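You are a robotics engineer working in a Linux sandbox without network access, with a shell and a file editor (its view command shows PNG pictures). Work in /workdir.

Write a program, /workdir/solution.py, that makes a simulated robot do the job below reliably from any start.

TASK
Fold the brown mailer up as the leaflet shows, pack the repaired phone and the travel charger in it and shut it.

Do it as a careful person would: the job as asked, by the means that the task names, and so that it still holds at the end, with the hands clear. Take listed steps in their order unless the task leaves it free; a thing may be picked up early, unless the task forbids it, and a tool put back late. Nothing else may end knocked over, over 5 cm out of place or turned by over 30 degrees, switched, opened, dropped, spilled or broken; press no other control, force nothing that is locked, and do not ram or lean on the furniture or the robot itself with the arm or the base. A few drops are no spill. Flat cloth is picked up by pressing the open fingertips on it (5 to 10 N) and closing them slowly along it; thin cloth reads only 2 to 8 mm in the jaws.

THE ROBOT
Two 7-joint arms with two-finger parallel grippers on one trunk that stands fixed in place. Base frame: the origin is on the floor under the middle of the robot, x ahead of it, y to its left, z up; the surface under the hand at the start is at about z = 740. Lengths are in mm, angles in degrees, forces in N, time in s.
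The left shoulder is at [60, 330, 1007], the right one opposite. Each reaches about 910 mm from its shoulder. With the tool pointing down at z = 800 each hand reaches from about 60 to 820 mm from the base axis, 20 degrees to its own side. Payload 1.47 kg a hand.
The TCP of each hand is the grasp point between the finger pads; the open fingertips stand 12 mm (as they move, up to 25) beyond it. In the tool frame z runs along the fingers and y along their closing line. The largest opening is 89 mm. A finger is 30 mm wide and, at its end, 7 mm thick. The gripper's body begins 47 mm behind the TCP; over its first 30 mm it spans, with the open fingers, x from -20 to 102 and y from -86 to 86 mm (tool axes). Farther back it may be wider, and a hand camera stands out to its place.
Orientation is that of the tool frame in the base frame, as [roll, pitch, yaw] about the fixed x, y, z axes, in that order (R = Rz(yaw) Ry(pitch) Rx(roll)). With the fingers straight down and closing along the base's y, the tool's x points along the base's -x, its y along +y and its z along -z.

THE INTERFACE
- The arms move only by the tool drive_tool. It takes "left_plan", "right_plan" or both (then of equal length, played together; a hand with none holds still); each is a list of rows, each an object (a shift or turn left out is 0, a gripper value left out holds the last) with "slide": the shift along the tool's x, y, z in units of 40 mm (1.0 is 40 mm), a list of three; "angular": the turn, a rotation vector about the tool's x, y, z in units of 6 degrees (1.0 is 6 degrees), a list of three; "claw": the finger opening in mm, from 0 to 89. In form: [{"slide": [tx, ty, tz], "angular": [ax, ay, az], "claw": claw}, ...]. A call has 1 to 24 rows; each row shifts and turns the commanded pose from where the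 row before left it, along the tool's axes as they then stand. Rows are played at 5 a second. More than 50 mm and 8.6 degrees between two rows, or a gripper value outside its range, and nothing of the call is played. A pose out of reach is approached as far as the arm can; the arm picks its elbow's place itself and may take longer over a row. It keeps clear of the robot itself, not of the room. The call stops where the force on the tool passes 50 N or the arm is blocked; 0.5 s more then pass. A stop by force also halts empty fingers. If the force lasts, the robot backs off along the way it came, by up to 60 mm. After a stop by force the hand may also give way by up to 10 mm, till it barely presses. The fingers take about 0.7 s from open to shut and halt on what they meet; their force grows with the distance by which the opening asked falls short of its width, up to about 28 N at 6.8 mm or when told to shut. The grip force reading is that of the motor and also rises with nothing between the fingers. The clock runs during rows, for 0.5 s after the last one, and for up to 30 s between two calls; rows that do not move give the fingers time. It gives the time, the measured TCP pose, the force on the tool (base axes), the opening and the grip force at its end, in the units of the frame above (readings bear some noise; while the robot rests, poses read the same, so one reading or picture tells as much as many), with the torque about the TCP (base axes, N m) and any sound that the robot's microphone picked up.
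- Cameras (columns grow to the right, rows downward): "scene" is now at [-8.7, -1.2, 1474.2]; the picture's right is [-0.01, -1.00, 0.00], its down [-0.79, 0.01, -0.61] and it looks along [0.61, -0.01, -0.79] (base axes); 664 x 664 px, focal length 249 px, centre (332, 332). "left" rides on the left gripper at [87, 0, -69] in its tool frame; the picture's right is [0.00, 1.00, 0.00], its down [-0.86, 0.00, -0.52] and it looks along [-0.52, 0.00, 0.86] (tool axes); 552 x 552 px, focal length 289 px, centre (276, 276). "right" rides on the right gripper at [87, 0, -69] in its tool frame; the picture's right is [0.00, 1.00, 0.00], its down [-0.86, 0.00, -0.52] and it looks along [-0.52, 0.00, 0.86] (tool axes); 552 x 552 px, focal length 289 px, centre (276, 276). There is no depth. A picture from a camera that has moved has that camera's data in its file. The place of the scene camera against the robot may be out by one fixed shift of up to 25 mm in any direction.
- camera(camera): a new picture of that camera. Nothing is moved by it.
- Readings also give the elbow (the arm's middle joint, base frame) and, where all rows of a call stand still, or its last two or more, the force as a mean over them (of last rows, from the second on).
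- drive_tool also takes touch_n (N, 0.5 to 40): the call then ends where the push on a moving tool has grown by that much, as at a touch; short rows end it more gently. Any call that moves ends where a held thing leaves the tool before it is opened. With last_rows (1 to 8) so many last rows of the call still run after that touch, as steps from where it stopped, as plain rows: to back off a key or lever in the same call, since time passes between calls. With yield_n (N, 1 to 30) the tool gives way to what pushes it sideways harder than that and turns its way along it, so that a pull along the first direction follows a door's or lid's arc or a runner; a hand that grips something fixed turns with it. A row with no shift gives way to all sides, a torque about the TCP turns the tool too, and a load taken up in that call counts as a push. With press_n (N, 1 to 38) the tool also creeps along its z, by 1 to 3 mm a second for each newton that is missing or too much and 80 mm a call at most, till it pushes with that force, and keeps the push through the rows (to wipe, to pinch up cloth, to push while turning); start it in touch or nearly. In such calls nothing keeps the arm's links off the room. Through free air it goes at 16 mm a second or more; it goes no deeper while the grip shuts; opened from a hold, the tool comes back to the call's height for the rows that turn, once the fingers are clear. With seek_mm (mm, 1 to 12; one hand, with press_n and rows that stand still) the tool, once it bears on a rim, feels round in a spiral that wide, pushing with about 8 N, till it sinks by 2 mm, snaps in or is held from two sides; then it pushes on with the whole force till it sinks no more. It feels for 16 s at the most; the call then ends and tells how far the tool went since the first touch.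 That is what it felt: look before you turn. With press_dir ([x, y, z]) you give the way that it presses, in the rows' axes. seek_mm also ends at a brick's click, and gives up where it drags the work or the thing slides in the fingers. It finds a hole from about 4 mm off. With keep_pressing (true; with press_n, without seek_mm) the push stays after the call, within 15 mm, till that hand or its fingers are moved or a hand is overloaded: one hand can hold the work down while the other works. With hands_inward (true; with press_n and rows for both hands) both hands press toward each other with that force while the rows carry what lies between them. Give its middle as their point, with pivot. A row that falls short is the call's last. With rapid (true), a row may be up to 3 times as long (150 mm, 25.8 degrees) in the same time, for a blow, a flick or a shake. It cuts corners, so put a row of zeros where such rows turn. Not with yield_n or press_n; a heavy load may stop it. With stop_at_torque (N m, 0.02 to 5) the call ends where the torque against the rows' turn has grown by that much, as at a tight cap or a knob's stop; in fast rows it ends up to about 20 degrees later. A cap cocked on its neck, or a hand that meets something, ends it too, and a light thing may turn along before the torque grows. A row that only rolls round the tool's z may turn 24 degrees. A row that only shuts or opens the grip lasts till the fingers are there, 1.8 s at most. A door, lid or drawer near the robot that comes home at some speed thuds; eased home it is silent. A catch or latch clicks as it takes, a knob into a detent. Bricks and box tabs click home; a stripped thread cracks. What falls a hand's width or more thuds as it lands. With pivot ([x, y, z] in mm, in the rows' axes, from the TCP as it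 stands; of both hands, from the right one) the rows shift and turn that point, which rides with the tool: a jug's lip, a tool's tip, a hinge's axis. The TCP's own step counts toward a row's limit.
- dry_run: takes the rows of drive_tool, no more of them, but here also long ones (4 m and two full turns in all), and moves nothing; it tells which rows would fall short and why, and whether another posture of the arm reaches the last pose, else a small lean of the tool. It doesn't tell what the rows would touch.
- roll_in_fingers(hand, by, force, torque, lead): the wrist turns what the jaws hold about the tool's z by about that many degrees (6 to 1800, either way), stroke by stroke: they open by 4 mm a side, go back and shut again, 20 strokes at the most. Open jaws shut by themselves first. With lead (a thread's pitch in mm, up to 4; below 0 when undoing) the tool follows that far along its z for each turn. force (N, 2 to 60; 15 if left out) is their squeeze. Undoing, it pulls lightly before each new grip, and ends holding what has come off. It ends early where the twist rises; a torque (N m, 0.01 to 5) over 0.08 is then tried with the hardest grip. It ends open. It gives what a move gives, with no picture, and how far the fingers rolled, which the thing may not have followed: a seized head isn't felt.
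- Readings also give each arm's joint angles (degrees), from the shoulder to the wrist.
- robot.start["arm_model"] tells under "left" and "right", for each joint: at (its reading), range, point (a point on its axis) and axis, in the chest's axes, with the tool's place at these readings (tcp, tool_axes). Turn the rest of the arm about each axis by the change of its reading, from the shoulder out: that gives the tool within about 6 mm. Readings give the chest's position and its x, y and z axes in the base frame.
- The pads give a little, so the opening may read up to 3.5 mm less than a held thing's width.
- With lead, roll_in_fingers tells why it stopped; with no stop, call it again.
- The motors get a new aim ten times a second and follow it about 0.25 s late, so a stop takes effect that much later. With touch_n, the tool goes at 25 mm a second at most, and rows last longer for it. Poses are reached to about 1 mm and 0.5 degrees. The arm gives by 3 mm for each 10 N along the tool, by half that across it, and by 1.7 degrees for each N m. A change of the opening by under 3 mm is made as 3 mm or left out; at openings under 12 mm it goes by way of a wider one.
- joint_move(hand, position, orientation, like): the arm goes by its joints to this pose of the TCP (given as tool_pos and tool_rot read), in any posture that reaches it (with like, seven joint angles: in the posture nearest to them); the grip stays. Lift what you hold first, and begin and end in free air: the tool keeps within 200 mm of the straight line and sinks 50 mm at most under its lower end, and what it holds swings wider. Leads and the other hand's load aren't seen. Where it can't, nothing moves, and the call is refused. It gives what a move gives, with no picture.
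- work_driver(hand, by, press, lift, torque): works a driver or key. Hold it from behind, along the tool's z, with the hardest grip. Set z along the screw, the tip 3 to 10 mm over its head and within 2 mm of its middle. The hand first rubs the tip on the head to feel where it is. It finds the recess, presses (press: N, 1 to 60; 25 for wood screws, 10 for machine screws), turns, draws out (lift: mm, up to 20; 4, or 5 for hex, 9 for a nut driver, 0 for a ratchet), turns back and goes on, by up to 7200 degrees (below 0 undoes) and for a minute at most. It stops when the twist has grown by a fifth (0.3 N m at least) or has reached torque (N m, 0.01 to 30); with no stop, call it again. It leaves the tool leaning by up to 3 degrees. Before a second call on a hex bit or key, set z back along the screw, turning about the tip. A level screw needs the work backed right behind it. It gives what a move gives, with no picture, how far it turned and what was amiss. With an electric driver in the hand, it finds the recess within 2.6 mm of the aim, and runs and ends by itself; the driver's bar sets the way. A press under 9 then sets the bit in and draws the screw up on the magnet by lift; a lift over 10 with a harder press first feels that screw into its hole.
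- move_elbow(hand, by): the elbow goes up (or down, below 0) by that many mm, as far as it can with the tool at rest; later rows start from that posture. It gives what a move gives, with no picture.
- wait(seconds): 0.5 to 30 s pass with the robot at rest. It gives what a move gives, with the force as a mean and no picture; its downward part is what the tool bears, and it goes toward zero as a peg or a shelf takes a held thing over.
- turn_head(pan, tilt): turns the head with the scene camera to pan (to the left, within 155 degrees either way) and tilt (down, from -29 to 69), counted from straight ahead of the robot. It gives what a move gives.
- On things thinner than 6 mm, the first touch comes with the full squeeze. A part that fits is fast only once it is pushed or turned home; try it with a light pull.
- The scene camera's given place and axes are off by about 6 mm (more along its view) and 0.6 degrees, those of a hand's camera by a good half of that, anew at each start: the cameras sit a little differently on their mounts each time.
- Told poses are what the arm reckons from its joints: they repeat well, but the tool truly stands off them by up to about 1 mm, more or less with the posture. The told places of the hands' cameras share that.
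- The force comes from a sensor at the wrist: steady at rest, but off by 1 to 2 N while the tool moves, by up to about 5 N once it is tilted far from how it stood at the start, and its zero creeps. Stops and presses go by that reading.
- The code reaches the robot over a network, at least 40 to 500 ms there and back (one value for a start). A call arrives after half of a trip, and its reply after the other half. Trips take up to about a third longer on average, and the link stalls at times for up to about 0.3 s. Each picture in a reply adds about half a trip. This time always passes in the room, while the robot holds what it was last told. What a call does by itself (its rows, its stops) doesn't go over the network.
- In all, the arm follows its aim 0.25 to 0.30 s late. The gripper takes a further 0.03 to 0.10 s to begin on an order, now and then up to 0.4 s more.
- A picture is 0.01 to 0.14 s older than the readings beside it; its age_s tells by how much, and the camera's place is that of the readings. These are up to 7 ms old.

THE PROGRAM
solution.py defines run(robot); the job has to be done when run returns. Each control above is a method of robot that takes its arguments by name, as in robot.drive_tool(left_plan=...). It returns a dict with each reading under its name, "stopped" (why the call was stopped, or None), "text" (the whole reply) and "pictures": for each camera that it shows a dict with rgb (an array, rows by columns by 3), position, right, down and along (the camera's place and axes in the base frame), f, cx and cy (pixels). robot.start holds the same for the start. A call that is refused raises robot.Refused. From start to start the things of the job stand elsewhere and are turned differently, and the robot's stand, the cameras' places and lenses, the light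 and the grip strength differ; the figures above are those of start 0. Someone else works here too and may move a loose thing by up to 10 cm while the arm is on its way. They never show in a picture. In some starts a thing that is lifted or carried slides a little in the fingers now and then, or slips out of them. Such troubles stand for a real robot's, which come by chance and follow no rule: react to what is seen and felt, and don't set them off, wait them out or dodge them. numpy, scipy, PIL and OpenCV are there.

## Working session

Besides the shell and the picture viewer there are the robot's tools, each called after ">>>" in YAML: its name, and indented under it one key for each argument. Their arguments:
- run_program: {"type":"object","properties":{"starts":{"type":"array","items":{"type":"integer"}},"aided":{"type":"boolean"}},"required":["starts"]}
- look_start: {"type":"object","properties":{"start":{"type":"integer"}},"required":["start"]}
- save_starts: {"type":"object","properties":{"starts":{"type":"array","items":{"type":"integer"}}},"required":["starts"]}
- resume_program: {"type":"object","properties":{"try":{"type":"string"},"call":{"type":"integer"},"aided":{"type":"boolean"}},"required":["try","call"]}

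Start 0 reads:
time_s: 0.0
left_tool_pos: [594.3, 229.3, 989.2]
left_tool_rot: [-180.0, 0.1, -180.0]
left_contact_force: [0.0, 0.0, 0.0]
left_ft_torque: [0.0, 0.0, 0.0]
left_grip_width: 88.8
left_finger_force: 0.0
left_joint angles: [-24.7, 17.1, 40.8, 96.3, -11.7, 71.0, -161.3]
left_elbow: [187.0, 350.7, 1275.1]
right_tool_pos: [433.6, -161.3, 1009.7]
right_tool_rot: [180.0, 0.0, -180.0]
right_contact_force: [0.0, 0.0, 0.0]
right_ft_torque: [0.0, 0.0, 0.0]
right_grip_width: 88.8
right_finger_force: 0.1
right_joint angles: [83.0, -21.9, -51.2, 122.8, -17.8, 72.2, -140.5]
right_elbow: [90.9, -413.2, 1291.1]
chest position: [0.1, 0.0, 1007.0]
chest axes: [[1.0, -0.0002, 0.0], [0.0002, 1.0, 0.0], [0.0, 0.0, 1.0]]
head pan, tilt: [-0.7, 52.6]
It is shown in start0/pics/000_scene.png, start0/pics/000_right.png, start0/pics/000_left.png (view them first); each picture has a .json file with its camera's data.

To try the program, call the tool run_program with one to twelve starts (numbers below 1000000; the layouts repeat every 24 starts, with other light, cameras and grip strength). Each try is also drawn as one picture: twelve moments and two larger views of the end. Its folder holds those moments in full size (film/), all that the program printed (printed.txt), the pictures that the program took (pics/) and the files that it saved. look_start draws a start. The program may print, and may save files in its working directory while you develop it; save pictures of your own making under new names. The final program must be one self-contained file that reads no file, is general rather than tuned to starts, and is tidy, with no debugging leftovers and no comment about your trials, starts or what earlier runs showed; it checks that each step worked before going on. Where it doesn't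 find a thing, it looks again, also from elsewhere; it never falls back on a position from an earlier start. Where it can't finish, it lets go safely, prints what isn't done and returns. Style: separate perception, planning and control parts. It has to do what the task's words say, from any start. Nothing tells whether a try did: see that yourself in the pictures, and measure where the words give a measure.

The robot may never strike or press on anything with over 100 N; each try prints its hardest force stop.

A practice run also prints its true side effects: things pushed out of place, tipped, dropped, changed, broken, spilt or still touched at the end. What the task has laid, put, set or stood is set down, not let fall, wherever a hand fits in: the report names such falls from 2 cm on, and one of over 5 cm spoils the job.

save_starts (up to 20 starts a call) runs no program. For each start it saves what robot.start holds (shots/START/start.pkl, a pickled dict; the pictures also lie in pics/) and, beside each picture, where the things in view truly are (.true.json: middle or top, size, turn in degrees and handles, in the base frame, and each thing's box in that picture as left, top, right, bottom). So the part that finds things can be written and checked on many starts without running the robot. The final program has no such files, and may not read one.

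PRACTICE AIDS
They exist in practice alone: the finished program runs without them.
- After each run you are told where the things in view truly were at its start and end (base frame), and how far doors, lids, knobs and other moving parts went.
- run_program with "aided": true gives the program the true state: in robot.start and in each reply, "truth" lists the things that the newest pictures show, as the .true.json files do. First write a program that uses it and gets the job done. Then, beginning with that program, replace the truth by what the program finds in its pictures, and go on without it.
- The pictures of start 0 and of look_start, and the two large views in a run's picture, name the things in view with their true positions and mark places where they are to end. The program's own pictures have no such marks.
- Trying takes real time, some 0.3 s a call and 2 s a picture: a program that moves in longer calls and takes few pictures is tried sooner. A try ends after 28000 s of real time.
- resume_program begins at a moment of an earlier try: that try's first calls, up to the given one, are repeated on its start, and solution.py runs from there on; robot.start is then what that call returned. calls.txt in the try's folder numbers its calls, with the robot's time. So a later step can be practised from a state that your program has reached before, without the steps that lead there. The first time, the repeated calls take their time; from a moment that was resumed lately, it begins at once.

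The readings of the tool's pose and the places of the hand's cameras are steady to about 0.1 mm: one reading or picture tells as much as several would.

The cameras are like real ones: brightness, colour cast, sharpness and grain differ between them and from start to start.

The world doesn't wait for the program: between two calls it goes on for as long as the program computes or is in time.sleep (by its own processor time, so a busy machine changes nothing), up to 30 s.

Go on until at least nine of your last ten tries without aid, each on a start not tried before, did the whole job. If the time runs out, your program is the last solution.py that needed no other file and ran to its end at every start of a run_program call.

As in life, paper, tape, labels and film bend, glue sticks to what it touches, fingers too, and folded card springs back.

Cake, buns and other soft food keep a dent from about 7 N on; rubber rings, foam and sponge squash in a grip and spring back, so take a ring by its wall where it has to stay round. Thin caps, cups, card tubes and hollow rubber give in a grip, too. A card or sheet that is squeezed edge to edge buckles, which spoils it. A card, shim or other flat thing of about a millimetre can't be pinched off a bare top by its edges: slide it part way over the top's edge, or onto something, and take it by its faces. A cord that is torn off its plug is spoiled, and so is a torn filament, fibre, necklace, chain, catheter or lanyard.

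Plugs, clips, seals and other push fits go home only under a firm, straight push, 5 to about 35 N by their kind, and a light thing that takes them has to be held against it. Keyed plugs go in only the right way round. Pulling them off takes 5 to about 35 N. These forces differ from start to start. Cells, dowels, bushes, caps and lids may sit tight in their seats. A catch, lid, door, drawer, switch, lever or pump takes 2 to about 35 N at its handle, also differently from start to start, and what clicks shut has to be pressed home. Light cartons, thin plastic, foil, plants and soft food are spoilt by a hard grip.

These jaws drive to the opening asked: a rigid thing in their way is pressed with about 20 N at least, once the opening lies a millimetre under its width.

```bash
cd /workdir; ls -laR . | head -60; nproc; free -g; python3 -V
```

```text
.:
total 16
drwxr-xr-x  4 agent agent 4096 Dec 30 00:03 .
drwxr-xr-x 22 root  root  4096 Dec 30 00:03 ..
drwxr-xr-x  2 agent agent 4096 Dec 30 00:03 pics
drwxr-xr-x  3 agent agent 4096 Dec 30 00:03 start0

./pics:
total 8
drwxr-xr-x 2 agent agent 4096 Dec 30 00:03 .
drwxr-xr-x 4 agent agent 4096 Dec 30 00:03 ..

./start0:
total 12
drwxr-xr-x 3 agent agent 4096 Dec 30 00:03 .
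drwxr-xr-x 4 agent agent 4096 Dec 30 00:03 ..
drwxr-xr-x 2 agent agent 4096 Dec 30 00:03 pics

./start0/pics:
total 1344
drwxr-xr-x 2 agent agent   4096 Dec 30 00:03 .
drwxr-xr-x 3 agent agent   4096 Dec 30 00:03 ..
-rw-r--r-- 1 agent agent    192 Jan  1  1970 000_left.json
-rw-r--r-- 1 agent agent 376249 Jan  1  1970 000_left.png
-rw-r--r-- 1 agent agent    196 Jan  1  1970 000_right.json
-rw-r--r-- 1 agent agent 453160 Jan  1  1970 000_right.png
-rw-r--r-- 1 agent agent    195 Jan  1  1970 000_scene.json
-rw-r--r-- 1 agent agent 522670 Jan  1  1970 000_scene.png
2
               total        used        free      shared  buff/cache   available
Mem:               3           0           3           0           0           3
Swap:              0           0           0
Python 3.13.15
```

View /workdir/start0/pics/000_scene.png

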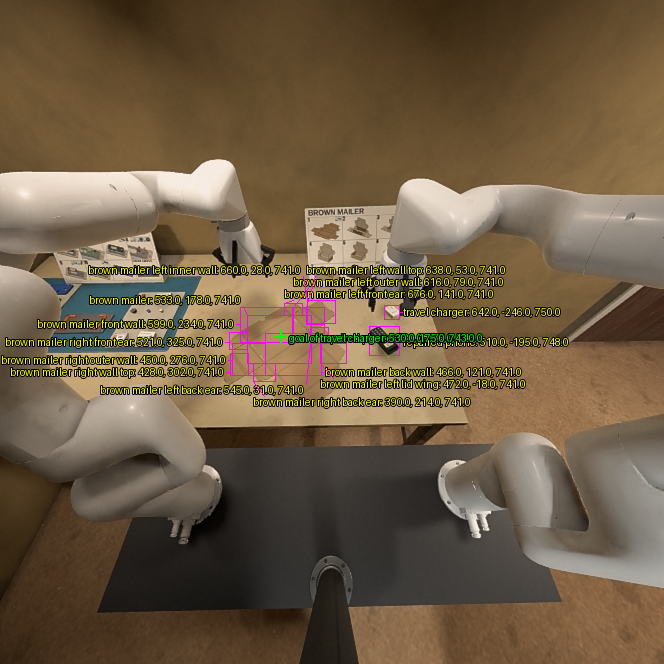

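View /workdir/start0/pics/000_right.png

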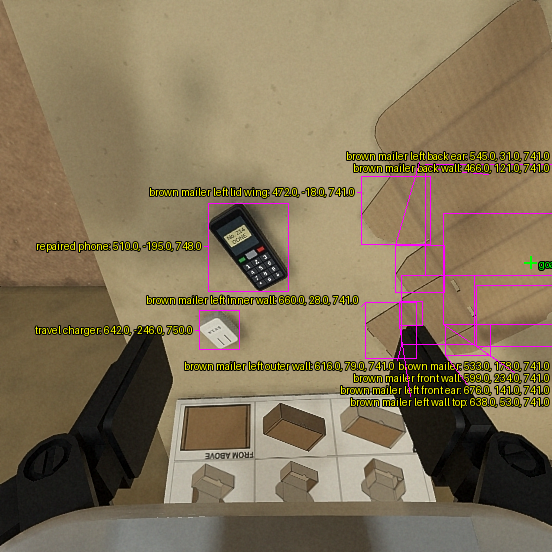

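View /workdir/start0/pics/000_left.png

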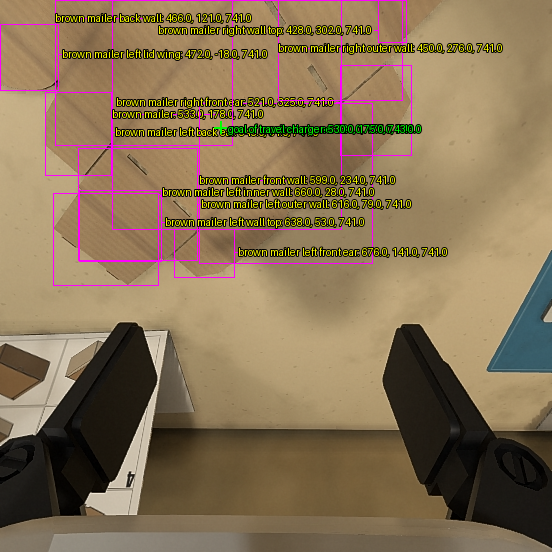

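>>> save_starts:
  starts: [0,1,2,3,4,5,6,7,8,9,10,11]

```text
shots/0: start.pkl, pics/000_scene.true.json, pics/000_right.true.json, pics/000_left.true.json
shots/1: start.pkl, pics/000_scene.true.json, pics/000_right.true.json, pics/000_left.true.json
shots/2: start.pkl, pics/000_scene.true.json, pics/000_right.true.json, pics/000_left.true.json
shots/3: start.pkl, pics/000_scene.true.json, pics/000_right.true.json, pics/000_left.true.json
shots/4: start.pkl, pics/000_scene.true.json, pics/000_right.true.json, pics/000_left.true.json
shots/5: start.pkl, pics/000_scene.true.json, pics/000_right.true.json, pics/000_left.true.json
shots/6: start.pkl, pics/000_scene.true.json, pics/000_right.true.json, pics/000_left.true.json
shots/7: start.pkl, pics/000_scene.true.json, pics/000_right.true.json, pics/000_left.true.json
shots/8: start.pkl, pics/000_scene.true.json, pics/000_right.true.json, pics/000_left.true.json
shots/9: start.pkl, pics/000_scene.true.json, pics/000_right.true.json, pics/000_left.true.json
shots/10: start.pkl, pics/000_scene.true.json, pics/000_right.true.json, pics/000_left.true.json
shots/11: start.pkl, pics/000_scene.true.json, pics/000_right.true.json, pics/000_left.true.json
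```

```bash
cd /workdir; cat start0/pics/*.json; pip list 2>/dev/null
```

```text
{"position": [507.3, 228.5, 1057.8], "right": [0.0008, 1.0, -0.0], "down": [0.8549, -0.0007, 0.5188], "along": [0.5188, -0.0005, -0.8549], "f": 289.4, "cx": 276.0, "cy": 276.0, "age_s": 0.025}{"position": [346.6, -160.9, 1078.1], "right": [0.0008, 1.0, -0.0005], "down": [0.8552, -0.0005, 0.5183], "along": [0.5183, -0.0008, -0.8552], "f": 289.4, "cx": 276.0, "cy": 276.0, "age_s": 0.022}{"position": [-8.7, -1.2, 1474.2], "right": [-0.0133, -0.9999, 0.0], "down": [-0.7944, 0.0106, -0.6073], "along": [0.6072, -0.0081, -0.7945], "f": 248.9, "cx": 332.0, "cy": 332.0, "age_s": 0.053}
```

>>> save_starts:
  starts: [12,13,14,15,16,17,18,19,20,21,22,23]

```text
shots/12: start.pkl, pics/000_scene.true.json, pics/000_right.true.json, pics/000_left.true.json
shots/13: start.pkl, pics/000_scene.true.json, pics/000_right.true.json, pics/000_left.true.json
shots/14: start.pkl, pics/000_scene.true.json, pics/000_right.true.json, pics/000_left.true.json
shots/15: start.pkl, pics/000_scene.true.json, pics/000_right.true.json, pics/000_left.true.json
shots/16: start.pkl, pics/000_scene.true.json, pics/000_right.true.json, pics/000_left.true.json
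shots/17: start.pkl, pics/000_scene.true.json, pics/000_right.true.json, pics/000_left.true.json
shots/18: start.pkl, pics/000_scene.true.json, pics/000_right.true.json, pics/000_left.true.json
shots/19: start.pkl, pics/000_scene.true.json, pics/000_right.true.json, pics/000_left.true.json
shots/20: start.pkl, pics/000_scene.true.json, pics/000_right.true.json, pics/000_left.true.json
shots/21: start.pkl, pics/000_scene.true.json, pics/000_right.true.json, pics/000_left.true.json
shots/22: start.pkl, pics/000_scene.true.json, pics/000_right.true.json, pics/000_left.true.json
shots/23: start.pkl, pics/000_scene.true.json, pics/000_right.true.json, pics/000_left.true.json
```

```bash
cd /workdir; ls -R shots/0; cat shots/0/pics/000_scene.true.json; python3 -c "
import pickle
d=pickle.load(open('shots/0/start.pkl','rb'))
for k,v in d.items():
    if k=='pictures':
        for c,p in v.items(): print(c,{a:(b if a!='rgb' else b.shape) for a,b in p.items()})
    else: print(k,':',v)
"
```

```text
shots/0:
pics
start.pkl

shots/0/pics:
000_left.json
000_left.png
000_left.true.json
000_right.json
000_right.png
000_right.true.json
000_scene.json
000_scene.png
000_scene.true.json
{"time_s": 0.0, "things": [{"name": "brown mailer", "centre": [533.0, 178.0, 741.0], "size": [196.0, 113.0, 3.0], "yaw": 130.0, "tilt": 0, "foot_top_z": [740.0, 743.0], "box": [247, 315, 311, 363]}, {"name": "repaired phone", "centre": [510.0, -195.0, 748.0], "size": [49.0, 114.0, 16.0], "yaw": 122.0, "tilt": 0, "foot_top_z": [740.0, 756.0], "box": [369, 326, 399, 355]}, {"name": "brown mailer inside", "top": [530.0, 175.0, 743.0], "size": [152.0, 86.0], "yaw": 130.0}, {"name": "travel charger", "centre": [642.0, -246.0, 750.0], "size": [38.0, 52.0, 20.0], "yaw": -57.0, "tilt": 0, "foot_top_z": [740.0,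 760.0], "box": [384, 305, 399, 319]}, {"name": "brown mailer front wall", "centre": [599.0, 234.0, 741.0], "moves": "turns", "axis": [0.65, -0.76, 0.0], "pivot": [576.0, 214.0, 741.0], "now": 0.0, "shut_open": [90.0, 0.0], "box": [240, 307, 292, 342]}, {"name": "brown mailer left front ear", "centre": [676.0, 141.0, 741.0], "handles": [[685.0, 124.0, 741.0]], "moves": "turns", "axis": [-0.76, -0.65, 0.0], "pivot": [661.0, 162.0, 741.0], "now": -0.0, "shut_open": [90.0, 0.0], "box": [284, 303, 302, 315]}, {"name": "brown mailer right front ear", "centre": [521.0, 325.0, 741.0], "handles": [[505.0, 337.0, 741.0]], "moves": "turns", "axis": [0.76, 0.65, 0.0], "pivot": [539.0, 307.0, 741.0], "now": -0.0, "shut_open": [90.0, 0.0], "box": [229, 332, 247, 349]}, {"name": "brown mailer left outer wall", "centre": [616.0, 79.0, 741.0], "moves": "turns", "axis": [-0.76, -0.65, 0.0], "pivot": [597.0, 103.0, 741.0], "now": -0.0, "shut_open": [90.0, 0.0], "box": [293, 307, 324, 333]}, {"name": "brown mailer right outer wall", "centre": [450.0, 276.0, 741.0], "moves": "turns", "axis": [0.76, 0.65, 0.0], "pivot": [470.0, 253.0, 741.0], "now": -0.0, "shut_open": [90.0, 0.0], "box": [232, 343, 265, 375]}, {"name": "brown mailer back wall", "centre": [466.0, 121.0, 741.0], "moves": "turns", "axis": [-0.65, 0.76, 0.0], "pivot": [490.0, 141.0, 741.0], "now": -0.0, "shut_open": [90.0, 0.0], "box": [265, 333, 321, 375]}, {"name": "brown mailer left wall top", "centre": [638.0, 53.0, 741.0], "moves": "turns", "axis": [-0.76, -0.65, 0.0], "pivot": [636.0, 56.0, 741.0], "now": 0.0, "shut_open": [90.0, 0.0], "box": [306, 307, 324, 324]}, {"name": "brown mailer left lid wing", "centre": [472.0, -18.0, 741.0], "handles": [[477.0, -41.0, 741.0]], "moves": "turns", "axis": [-0.76, -0.65, 0.0], "pivot":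 [459.0, 1.0, 741.0], "now": 0.0, "shut_open": [90.0, 0.0], "box": [320, 343, 346, 363]}, {"name": "brown mailer right wall top", "centre": [428.0, 302.0, 741.0], "moves": "turns", "axis": [0.76, 0.65, 0.0], "pivot": [430.0, 299.0, 741.0], "now": 0.0, "shut_open": [90.0, 0.0], "box": [230, 353, 248, 375]}, {"name": "brown mailer left back ear", "centre": [545.0, 31.0, 741.0], "handles": [[561.0, 19.0, 741.0]], "moves": "turns", "axis": [-0.76, -0.65, 0.0], "pivot": [527.0, 49.0, 741.0], "now": 0.0, "shut_open": [90.0, 0.0], "box": [310, 327, 328, 343]}, {"name": "brown mailer right back ear", "centre": [390.0, 214.0, 741.0], "handles": [[381.0, 231.0, 741.0]], "moves": "turns", "axis": [0.76, 0.65, 0.0], "pivot": [405.0, 194.0, 741.0], "now": 0.0, "shut_open": [90.0, 0.0], "box": [253, 363, 275, 381]}, {"name": "brown mailer left inner wall", "centre": [660.0, 28.0, 741.0], "handles": [[674.0, 11.0, 741.0]], "moves": "turns", "axis": [-0.76, -0.65, 0.0], "pivot": [640.0, 51.0, 741.0], "now": 0.0, "shut_open": [90.0, 0.0], "box": [307, 300, 335, 323]}]}stopped : None
text : time_s: 0.0
left_tool_pos: [594.3, 229.3, 989.2]
left_tool_rot: [-180.0, 0.1, -180.0]
left_contact_force: [0.0, 0.0, 0.0]
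left_ft_torque: [0.0, 0.0, 0.0]
left_grip_width: 88.8
left_finger_force: 0.0
left_joint angles: [-24.7, 17.1, 40.8, 96.3, -11.7, 71.0, -161.3]
left_elbow: [187.0, 350.7, 1275.1]
right_tool_pos: [433.6, -161.3, 1009.7]
right_tool_rot: [180.0, 0.0, -180.0]
right_contact_force: [0.0, 0.0, 0.0]
right_ft_torque: [0.0, 0.0, 0.0]
right_grip_width: 88.8
right_finger_force: 0.1
right_joint angles: [83.0, -21.9, -51.2, 122.8, -17.8, 72.2, -140.5]
right_elbow: [90.9, -413.2, 1291.1]
chest position: [0.1, 0.0, 1007.0]
chest axes: [[1.0, -0.0002, 0.0], [0.0002, 1.0, 0.0], [0.0, 0.0, 1.0]]
head pan, tilt: [-0.7, 52.6]
time_s : 0.0
left_tool_pos : [594.3, 229.3, 989.2]
left_tool_rot : [-180.0, 0.1, -180.0]
left_contact_force : [0.0, 0.0, 0.0]
left_ft_torque : [0.0, 0.0, 0.0]
left_grip_width : 88.8
left_finger_force : 0.0
left_joint angles : [-24.7, 17.1, 40.8, 96.3, -11.7, 71.0, -161.3]
left_elbow : [187.0, 350.7, 1275.1]
right_tool_pos : [433.6, -161.3, 1009.7]
right_tool_rot : [180.0, 0.0, -180.0]
right_contact_force : [0.0, 0.0, 0.0]
right_ft_torque : [0.0, 0.0, 0.0]
right_grip_width : 88.8
right_finger_force : 0.1
right_joint angles : [83.0, -21.9, -51.2, 122.8, -17.8, 72.2, -140.5]
right_elbow : [90.9, -413.2, 1291.1]
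chest position : [0.1, 0.0, 1007.0]
chest axes : [[1.0, -0.0002, 0.0], [0.0002, 1.0, 0.0], [0.0, 0.0, 1.0]]
head pan, tilt : [-0.7, 52.6]
scene {'position': array([-8.7000e+00, -1.2000e+00,  1.4742e+03]), 'right': array([-0.0133, -0.9999,  0.    ]), 'down': array([-0.7944,  0.0106, -0.6073]), 'along': array([ 0.6072, -0.0081, -0.7945]), 'f': 248.9, 'cx': 332.0, 'cy': 332.0, 'age_s': 0.053, 'rgb': (664, 664, 3)}
right {'position': array([ 346.6, -160.9, 1078.1]), 'right': array([ 8.e-04,  1.e+00, -5.e-04]), 'down': array([ 8.552e-01, -5.000e-04,  5.183e-01]), 'along': array([ 5.183e-01, -8.000e-04, -8.552e-01]), 'f': 289.4, 'cx': 276.0, 'cy': 276.0, 'age_s': 0.022, 'rgb': (552, 552, 3)}
left {'position': array([ 507.3,  228.5, 1057.8]), 'right': array([ 8.e-04,  1.e+00, -0.e+00]), 'down': array([ 8.549e-01, -7.000e-04,  5.188e-01]), 'along': array([ 5.188e-01, -5.000e-04, -8.549e-01]), 'f': 289.4, 'cx': 276.0, 'cy': 276.0, 'age_s': 0.025, 'rgb': (552, 552, 3)}
arm_model : {'left': {'at': [-24.73, 17.06, 40.85, 96.27, -11.73, 70.97, -161.31], 'range': [[-175.0, 175.0], [-116.0, 118.0], [-175.0, 175.0], [-3.0, 181.0], [-175.0, 175.0], [-95.0, 178.0], [-175.0, 175.0]], 'point': [[60.0, 330.0, 0.0], [60.0, 330.0, 0.0], [138.1, 366.0, 280.1], [186.9, 350.6, 268.5], [522.1, 253.7, 228.9], [522.1, 253.7, 228.9], [594.2, 229.4, 132.0]], 'axis': [[0.0, 0.0, -1.0], [-0.4183, 0.9083, 0.0], [-0.2665, -0.1227, -0.956], [0.2516, 0.9486, -0.1919], [-0.8957, 0.3033, 0.325], [0.3208, 0.9471, 0.0003], [-0.0011, 0.0, 1.0]], 'slides': [False, False, False, False, False, False, False], 'tcp': [594.4, 229.4, -17.8], 'tool_axes': [[-1.0, 0.0003, -0.0011], [0.0003, 1.0, 0.0], [0.0011, 0.0, -1.0]]}, 'right': {'at': [82.98, -21.92, -51.19, 122.82, -17.82, 72.17, -140.47], 'range': [[-175.0, 175.0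], [-116.0, 118.0], [-175.0, 175.0], [-3.0, 181.0], [-175.0, 175.0], [-95.0, 178.0], [-175.0, 175.0]], 'point': [[60.0, -330.0, 0.0], [60.0, -330.0, 0.0], [46.6, -438.5, 271.8], [91.0, -413.3, 284.1], [375.0, -209.7, 249.5], [375.0, -209.7, 249.5], [433.7, -161.3, 152.5]], 'axis': [[0.0, 0.0, 1.0], [-0.9925, 0.1222, 0.0], [-0.0456, -0.3705, 0.9277], [-0.5337, 0.7941, 0.2909], [0.7344, 0.6057, -0.3062], [-0.6364, 0.7713, -0.0006], [0.0004, -0.0004, -1.0]], 'slides': [False, False, False, False, False, False, False], 'tcp': [433.7, -161.4, 2.7], 'tool_axes': [[-1.0, 0.0001, -0.0004], [0.0001, 1.0, -0.0004], [0.0004, -0.0004, -1.0]]}}
```

```bash
cd /workdir; mkdir -p dev; cat > dev/summ.py <<'E'
import json,pickle,glob
for s in range(24):
    T={}
    for c in ['scene','left','right']:
        for t in json.load(open(f'shots/{s}/pics/000_{c}.true.json'))['things']: T[t['name']]=t
    d=pickle.load(open(f'shots/{s}/start.pkl','rb'))
    print(s,[ (n.split()[-1],T[n].get('centre',T[n].get('top')),T[n]['size'],T[n]['yaw']) for n in T if 'yaw' in T[n]], d['left_tool_pos'],d['right_tool_pos'],d['head pan, tilt'], d['chest position'])
E
python3 dev/summ.py
python3 - <<'E'
import json
names={}
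for s in range(24):
    for c in ['scene','left','right']:
        for t in json.load(open(f'/workdir/shots/{s}/pics/000_{c}.true.json'))['things']: names.setdefault(t['name'],set()).add(s)
for n in names: print(n,sorted(names[n]))
from PIL import Image
for k in range(4):
    im=Image.new('RGB',(3*664,2*664))
    for i in range(6):
        im.paste(Image.open(f'/workdir/shots/{k*6+i}/pics/000_scene.png'),((i%3)*664,(i//3)*664))
    im.save(f'/workdir/dev/m{k}.png')
E
```

```text
0 [('mailer', [533.0, 178.0, 741.0], [196.0, 113.0, 3.0], 130.0), ('phone', [510.0, -195.0, 748.0], [49.0, 114.0, 16.0], 122.0), ('inside', [530.0, 175.0, 743.0], [152.0, 86.0], 130.0), ('charger', [642.0, -246.0, 750.0], [38.0, 52.0, 20.0], -57.0)] [594.3, 229.3, 989.2] [433.6, -161.3, 1009.7] [-0.7, 52.6] [0.1, 0.0, 1007.0]
1 [('mailer', [632.0, 253.0, 741.0], [196.0, 113.0, 3.0], 73.0), ('phone', [464.0, -83.0, 748.0], [49.0, 114.0, 16.0], -96.0), ('inside', [628.0, 254.0, 743.0], [152.0, 86.0], 73.0), ('charger', [638.0, -163.0, 750.0], [38.0, 52.0, 20.0], 82.0)] [402.7, 228.1, 1082.3] [395.0, -549.5, 1054.1] [13.4, 63.8] [0.1, -0.1, 1007.1]
2 [('mailer', [570.0, 177.0, 741.0], [196.0, 113.0, 3.0], 158.0), ('phone', [485.0, -219.0, 748.0], [49.0, 114.0, 16.0], -79.0), ('inside', [568.0, 173.0, 743.0], [152.0, 86.0], 158.0), ('charger', [681.0, -76.0, 750.0], [38.0, 52.0, 20.0], -15.0)] [459.6, 298.4, 977.0] [427.6, -176.5, 1080.5] [-7.0, 48.4] [-0.1, 0.2, 1007.0]
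3 [('mailer', [529.0, 218.0, 741.0], [196.0, 113.0, 3.0], 60.0), ('phone', [509.0, -77.0, 748.0], [49.0, 114.0, 16.0], -32.0), ('inside', [526.0, 220.0, 743.0], [152.0, 86.0], 60.0), ('charger', [723.0, 188.0, 750.0], [38.0, 52.0, 20.0], 41.0)] [454.5, 405.4, 973.4] [462.3, -18.0, 1061.1] [9.9, 50.7] [0.0, -0.0, 1007.1]
4 [('mailer', [612.0, 110.0, 741.0], [196.0, 113.0, 3.0], 50.0), ('phone', [668.0, -153.0, 748.0], [49.0, 114.0, 16.0], 25.0), ('inside', [609.0, 113.0, 743.0], [152.0, 86.0], 50.0), ('charger', [818.0, -129.0, 750.0], [38.0, 52.0, 20.0], -115.0)] [485.9, 221.9, 993.4] [443.6, -130.1, 1020.8] [14.9, 42.5] [-0.1, 0.2, 1007.0]
5 [('mailer', [643.0, 255.0, 741.0], [196.0, 113.0, 3.0], 60.0), ('phone', [718.0, -128.0, 748.0], [49.0, 114.0, 16.0], 142.0), ('inside', [639.0, 257.0, 743.0], [152.0, 86.0], 60.0), ('charger', [526.0, -1.0, 750.0], [38.0, 52.0, 20.0], -27.0)] [375.1, 271.0, 1082.1] [447.6, -117.3, 1046.2] [4.3, 39.3] [-0.1, -0.0, 1007.1]
6 [('mailer', [436.0, 89.0, 741.0], [196.0, 113.0, 3.0], 153.0), ('phone', [682.0, -110.0, 748.0], [49.0, 114.0, 16.0], -14.0), ('inside', [434.0, 85.0, 743.0], [152.0, 86.0], 153.0), ('charger', [586.0, -128.0, 750.0], [38.0, 52.0, 20.0], 127.0)] [585.5, 237.0, 977.2] [412.1, -210.0, 1068.8] [-3.6, 46.3] [-0.0, -0.2, 1006.9]
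7 [('mailer', [639.0, 150.0, 741.0], [196.0, 113.0, 3.0], 92.0), ('phone', [558.0, -204.0, 748.0], [49.0, 114.0, 16.0], -59.0), ('inside', [635.0, 150.0, 743.0], [152.0, 86.0], 92.0), ('charger', [534.0, -80.0, 750.0], [38.0, 52.0, 20.0], 42.0)] [404.8, 224.3, 1064.3] [437.4, -151.0, 1069.4] [4.6, 41.3] [0.1, 0.0, 1007.1]
8 [('mailer', [643.0, 116.0, 741.0], [196.0, 113.0, 3.0], 52.0), ('phone', [458.0, -85.0, 748.0], [49.0, 114.0, 16.0], -96.0), ('inside', [640.0, 119.0, 743.0], [152.0, 86.0], 52.0), ('charger', [714.0, -131.0, 750.0], [38.0, 52.0, 20.0], 28.0)] [473.5, 227.6, 995.1] [452.5, -665.4, 1080.1] [-5.7, 53.9] [-0.1, 0.1, 1006.9]
9 [('mailer', [566.0, 38.0, 741.0], [196.0, 113.0, 3.0], -69.0), ('phone', [728.0, -282.0, 748.0], [49.0, 114.0, 16.0], 112.0), ('inside', [569.0, 40.0, 743.0], [152.0, 86.0], -69.0), ('charger', [763.0, -177.0, 750.0], [38.0, 52.0, 20.0], -32.0)] [430.4, 170.6, 1039.8] [386.9, -254.6, 1061.9] [-13.2, 52.9] [-0.1, -0.0, 1007.0]
10 [('mailer', [638.0, 250.0, 741.0], [196.0, 113.0, 3.0], 89.0), ('phone', [514.0, -142.0, 748.0], [49.0, 114.0, 16.0], -24.0), ('inside', [634.0, 250.0, 743.0], [152.0, 86.0], 89.0), ('charger', [747.0, -53.0, 750.0], [38.0, 52.0, 20.0], -27.0)] [382.4, 259.3, 1068.0] [395.7, -548.4, 1066.5] [0.8, 39.9] [-0.0, 0.1, 1007.0]
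11 [('mailer', [576.0, 214.0, 741.0], [196.0, 113.0, 3.0], 14.0), ('phone', [495.0, -155.0, 748.0], [49.0, 114.0, 16.0], 116.0), ('inside', [575.0, 218.0, 743.0], [152.0, 86.0], 14.0), ('charger', [727.0, -194.0, 750.0], [38.0, 52.0, 20.0], 8.0), ('leaflet', [897.0, -229.0, 873.0], [420.0, 193.0, 265.0], -89.0)] [404.2, 224.8, 1059.8] [596.7, -171.6, 975.9] [3.4, 49.3] [0.1, -0.1, 1007.0]
12 [('mailer', [623.0, 78.0, 741.0], [196.0, 113.0, 3.0], 29.0), ('phone', [699.0, -265.0, 748.0], [49.0, 114.0, 16.0], -5.0), ('inside', [621.0, 82.0, 743.0], [152.0, 86.0], 29.0), ('charger', [714.0, -73.0, 750.0], [38.0, 52.0, 20.0], -22.0)] [589.5, 190.2, 973.5] [344.6, -612.1, 1014.0] [-9.5, 41.0] [0.1, 0.1, 1007.1]
13 [('mailer', [628.0, 87.0, 741.0], [196.0, 113.0, 3.0], 118.0), ('phone', [601.0, -320.0, 748.0], [49.0, 114.0, 16.0], -55.0), ('inside', [625.0, 85.0, 743.0], [152.0, 86.0], 118.0), ('charger', [741.0, -281.0, 750.0], [38.0, 52.0, 20.0], 93.0)] [448.9, 111.2, 1050.7] [381.2, -262.5, 1061.3] [-4.8, 52.7] [0.1, 0.1, 1007.0]
14 [('mailer', [600.0, 158.0, 741.0], [196.0, 113.0, 3.0], -2.0), ('phone', [523.0, -145.0, 748.0], [49.0, 114.0, 16.0], 114.0), ('inside', [600.0, 162.0, 743.0], [152.0, 86.0], -2.0), ('charger', [669.0, -191.0, 750.0], [38.0, 52.0, 20.0], -179.0)] [398.1, 236.2, 1051.1] [453.4, -663.5, 993.4] [-2.6, 54.8] [0.1, 0.1, 1007.0]
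15 [('mailer', [589.0, 95.0, 741.0], [196.0, 113.0, 3.0], 13.0), ('phone', [648.0, -198.0, 748.0], [49.0, 114.0, 16.0], 149.0), ('inside', [588.0, 99.0, 743.0], [152.0, 86.0], 13.0), ('charger', [540.0, -352.0, 750.0], [38.0, 52.0, 20.0], 40.0)] [429.7, 172.7, 1008.5] [457.7, -244.3, 1019.1] [-14.3, 44.7] [0.1, -0.1, 1007.0]
16 [('mailer', [627.0, 138.0, 741.0], [196.0, 113.0, 3.0], 15.0), ('phone', [494.0, -167.0, 748.0], [49.0, 114.0, 16.0], 52.0), ('inside', [626.0, 142.0, 743.0], [152.0, 86.0], 15.0), ('charger', [646.0, -129.0, 750.0], [38.0, 52.0, 20.0], -176.0), ('leaflet', [925.0, -264.0, 873.0], [420.0, 193.0, 265.0], -77.0)] [411.1, 213.1, 1051.6] [561.5, -185.8, 977.1] [-14.9, 39.4] [-0.1, 0.0, 1007.0]
17 [('mailer', [631.0, 375.0, 741.0], [196.0, 113.0, 3.0], 51.0), ('phone', [668.0, -3.0, 748.0], [49.0, 114.0, 16.0], -71.0), ('inside', [628.0, 377.0, 743.0], [152.0, 86.0], 51.0), ('charger', [791.0, -143.0, 750.0], [38.0, 52.0, 20.0], -4.0)] [434.9, 400.2, 1029.7] [417.7, -509.3, 1042.6] [8.2, 44.5] [0.1, -0.0, 1007.1]
18 [('mailer', [573.0, 185.0, 741.0], [196.0, 113.0, 3.0], 62.0), ('phone', [702.0, -280.0, 748.0], [49.0, 114.0, 16.0], -57.0), ('inside', [569.0, 187.0, 743.0], [152.0, 86.0], 62.0), ('charger', [662.0, -112.0, 750.0], [38.0, 52.0, 20.0], 51.0)] [478.8, 236.8, 980.6] [456.8, -660.6, 975.8] [-8.0, 48.7] [-0.2, 0.0, 1006.9]
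19 [('mailer', [571.0, 170.0, 741.0], [196.0, 113.0, 3.0], -11.0), ('phone', [443.0, -127.0, 748.0], [49.0, 114.0, 16.0], -176.0), ('inside', [572.0, 174.0, 743.0], [152.0, 86.0], -11.0), ('charger', [693.0, -82.0, 750.0], [38.0, 52.0, 20.0], 12.0)] [467.7, 258.6, 981.2] [536.0, -151.7, 974.0] [-5.9, 51.1] [0.1, -0.2, 1007.0]
20 [('mailer', [629.0, 130.0, 741.0], [196.0, 113.0, 3.0], 67.0), ('phone', [584.0, -138.0, 748.0], [49.0, 114.0, 16.0], 101.0), ('inside', [625.0, 131.0, 743.0], [152.0, 86.0], 67.0), ('charger', [654.0, -297.0, 750.0], [38.0, 52.0, 20.0], 128.0)] [443.7, 131.5, 996.8] [349.0, -607.1, 1010.9] [-1.7, 50.9] [0.0, -0.1, 1007.3]
21 [('mailer', [476.0, 113.0, 741.0], [196.0, 113.0, 3.0], -106.0), ('phone', [597.0, -118.0, 748.0], [49.0, 114.0, 16.0], -150.0), ('inside', [480.0, 112.0, 743.0], [152.0, 86.0], -106.0), ('charger', [696.0, -123.0, 750.0], [38.0, 52.0, 20.0], 169.0)] [489.0, 214.0, 991.8] [449.8, -668.3, 1070.4] [1.2, 46.2] [-0.0, -0.1, 1006.9]
22 [('mailer', [519.0, -28.0, 741.0], [196.0, 113.0, 3.0], 53.0), ('phone', [657.0, -266.0, 748.0], [49.0, 114.0, 16.0], -173.0), ('inside', [516.0, -26.0, 743.0], [152.0, 86.0], 53.0), ('charger', [747.0, -335.0, 750.0], [38.0, 52.0, 20.0], -50.0)] [488.2, 42.7, 985.2] [284.1, -661.6, 1042.2] [-5.2, 59.6] [-0.1, -0.1, 1007.0]
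23 [('mailer', [528.0, 207.0, 741.0], [196.0, 113.0, 3.0], 126.0), ('phone', [535.0, -122.0, 748.0], [49.0, 114.0, 16.0], -58.0), ('inside', [525.0, 205.0, 743.0], [152.0, 86.0], 126.0), ('charger', [734.0, -118.0, 750.0], [38.0, 52.0, 20.0], 59.0)] [417.5, 199.0, 1031.1] [433.0, -164.2, 1059.8] [11.3, 54.4] [0.1, 0.1, 1007.0]
brown mailer [0, 1, 2, 3, 4, 5, 6, 7, 8, 9, 10, 11, 12, 13, 14, 15, 16, 17, 18, 19, 20, 21, 22, 23]
repaired phone [0, 1, 2, 3, 4, 5, 6, 7, 8, 9, 10, 11, 12, 13, 14, 15, 16, 17, 18, 19, 20, 21, 22, 23]
brown mailer inside [0, 1, 2, 3, 4, 5, 6, 7, 8, 9, 10, 11, 12, 13, 14, 15, 16, 17, 18, 19, 20, 21, 22, 23]
travel charger [0, 1, 2, 3, 4, 5, 6, 7, 8, 9, 10, 11, 12, 13, 14, 15, 16, 17, 18, 19, 20, 21, 22, 23]
brown mailer front wall [0, 2, 6, 9, 11, 12, 13, 14, 15, 16, 17, 18, 19, 21, 22, 23]
brown mailer left front ear [0, 2, 4, 5, 6, 9, 11, 14, 15, 16, 17, 19, 20, 21]
brown mailer right front ear [0, 2, 3, 6, 9, 11, 13, 16, 19, 21, 22, 23]
brown mailer left outer wall [0, 1, 2, 4, 5, 6, 8, 9, 10, 11, 12, 14, 15, 16, 17, 18, 19, 20, 21, 22]
brown mailer right outer wall [0, 2, 3, 4, 6, 7, 8, 10, 12, 13, 18, 20, 21, 22, 23]
brown mailer back wall [0, 1, 2, 3, 4, 5, 6, 7, 8, 9, 10, 11, 12, 13, 14, 15, 16, 17, 18, 19, 20, 21, 22, 23]
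brown mailer left wall top [0, 1, 3, 4, 5, 6, 7, 8, 9, 10, 11, 14, 15, 16, 17, 18, 19, 20, 21]
brown mailer left lid wing [0, 1, 3, 4, 5, 6, 7, 8, 9, 10, 11, 12, 13, 14, 15, 16, 17, 18, 19, 20, 21, 22, 23]
brown mailer right wall top [0, 2, 3, 7, 8, 9, 10, 12, 13, 18, 22, 23]
brown mailer left back ear [0, 1, 4, 5, 6, 7, 8, 9, 10, 11, 12, 13, 14, 15, 16, 17, 18, 19, 20, 21, 22, 23]
brown mailer right back ear [0, 1, 2, 3, 4, 5, 7, 8, 10, 12, 13, 14, 15, 17, 18, 19, 20, 21, 22, 23]
brown mailer left inner wall [0, 1, 3, 4, 5, 6, 7, 8, 9, 11, 14, 15, 16, 17, 19, 20, 21]
brown mailer lid [1, 2, 3, 4, 5, 6, 7, 8, 9, 10, 11, 12, 13, 14, 15, 16, 17, 18, 19, 20, 21, 22, 23]
brown mailer tuck flap [1, 2, 3, 4, 5, 6, 7, 8, 10, 11, 12, 13, 14, 15, 16, 17, 18, 19, 20, 23]
brown mailer right lid wing [1, 2, 3, 4, 5, 7, 8, 10, 12, 13, 15, 17, 18, 20, 22, 23]
brown mailer right inner wall [2, 3, 7, 9, 12, 13, 22, 23]
leaflet [11, 16]
```

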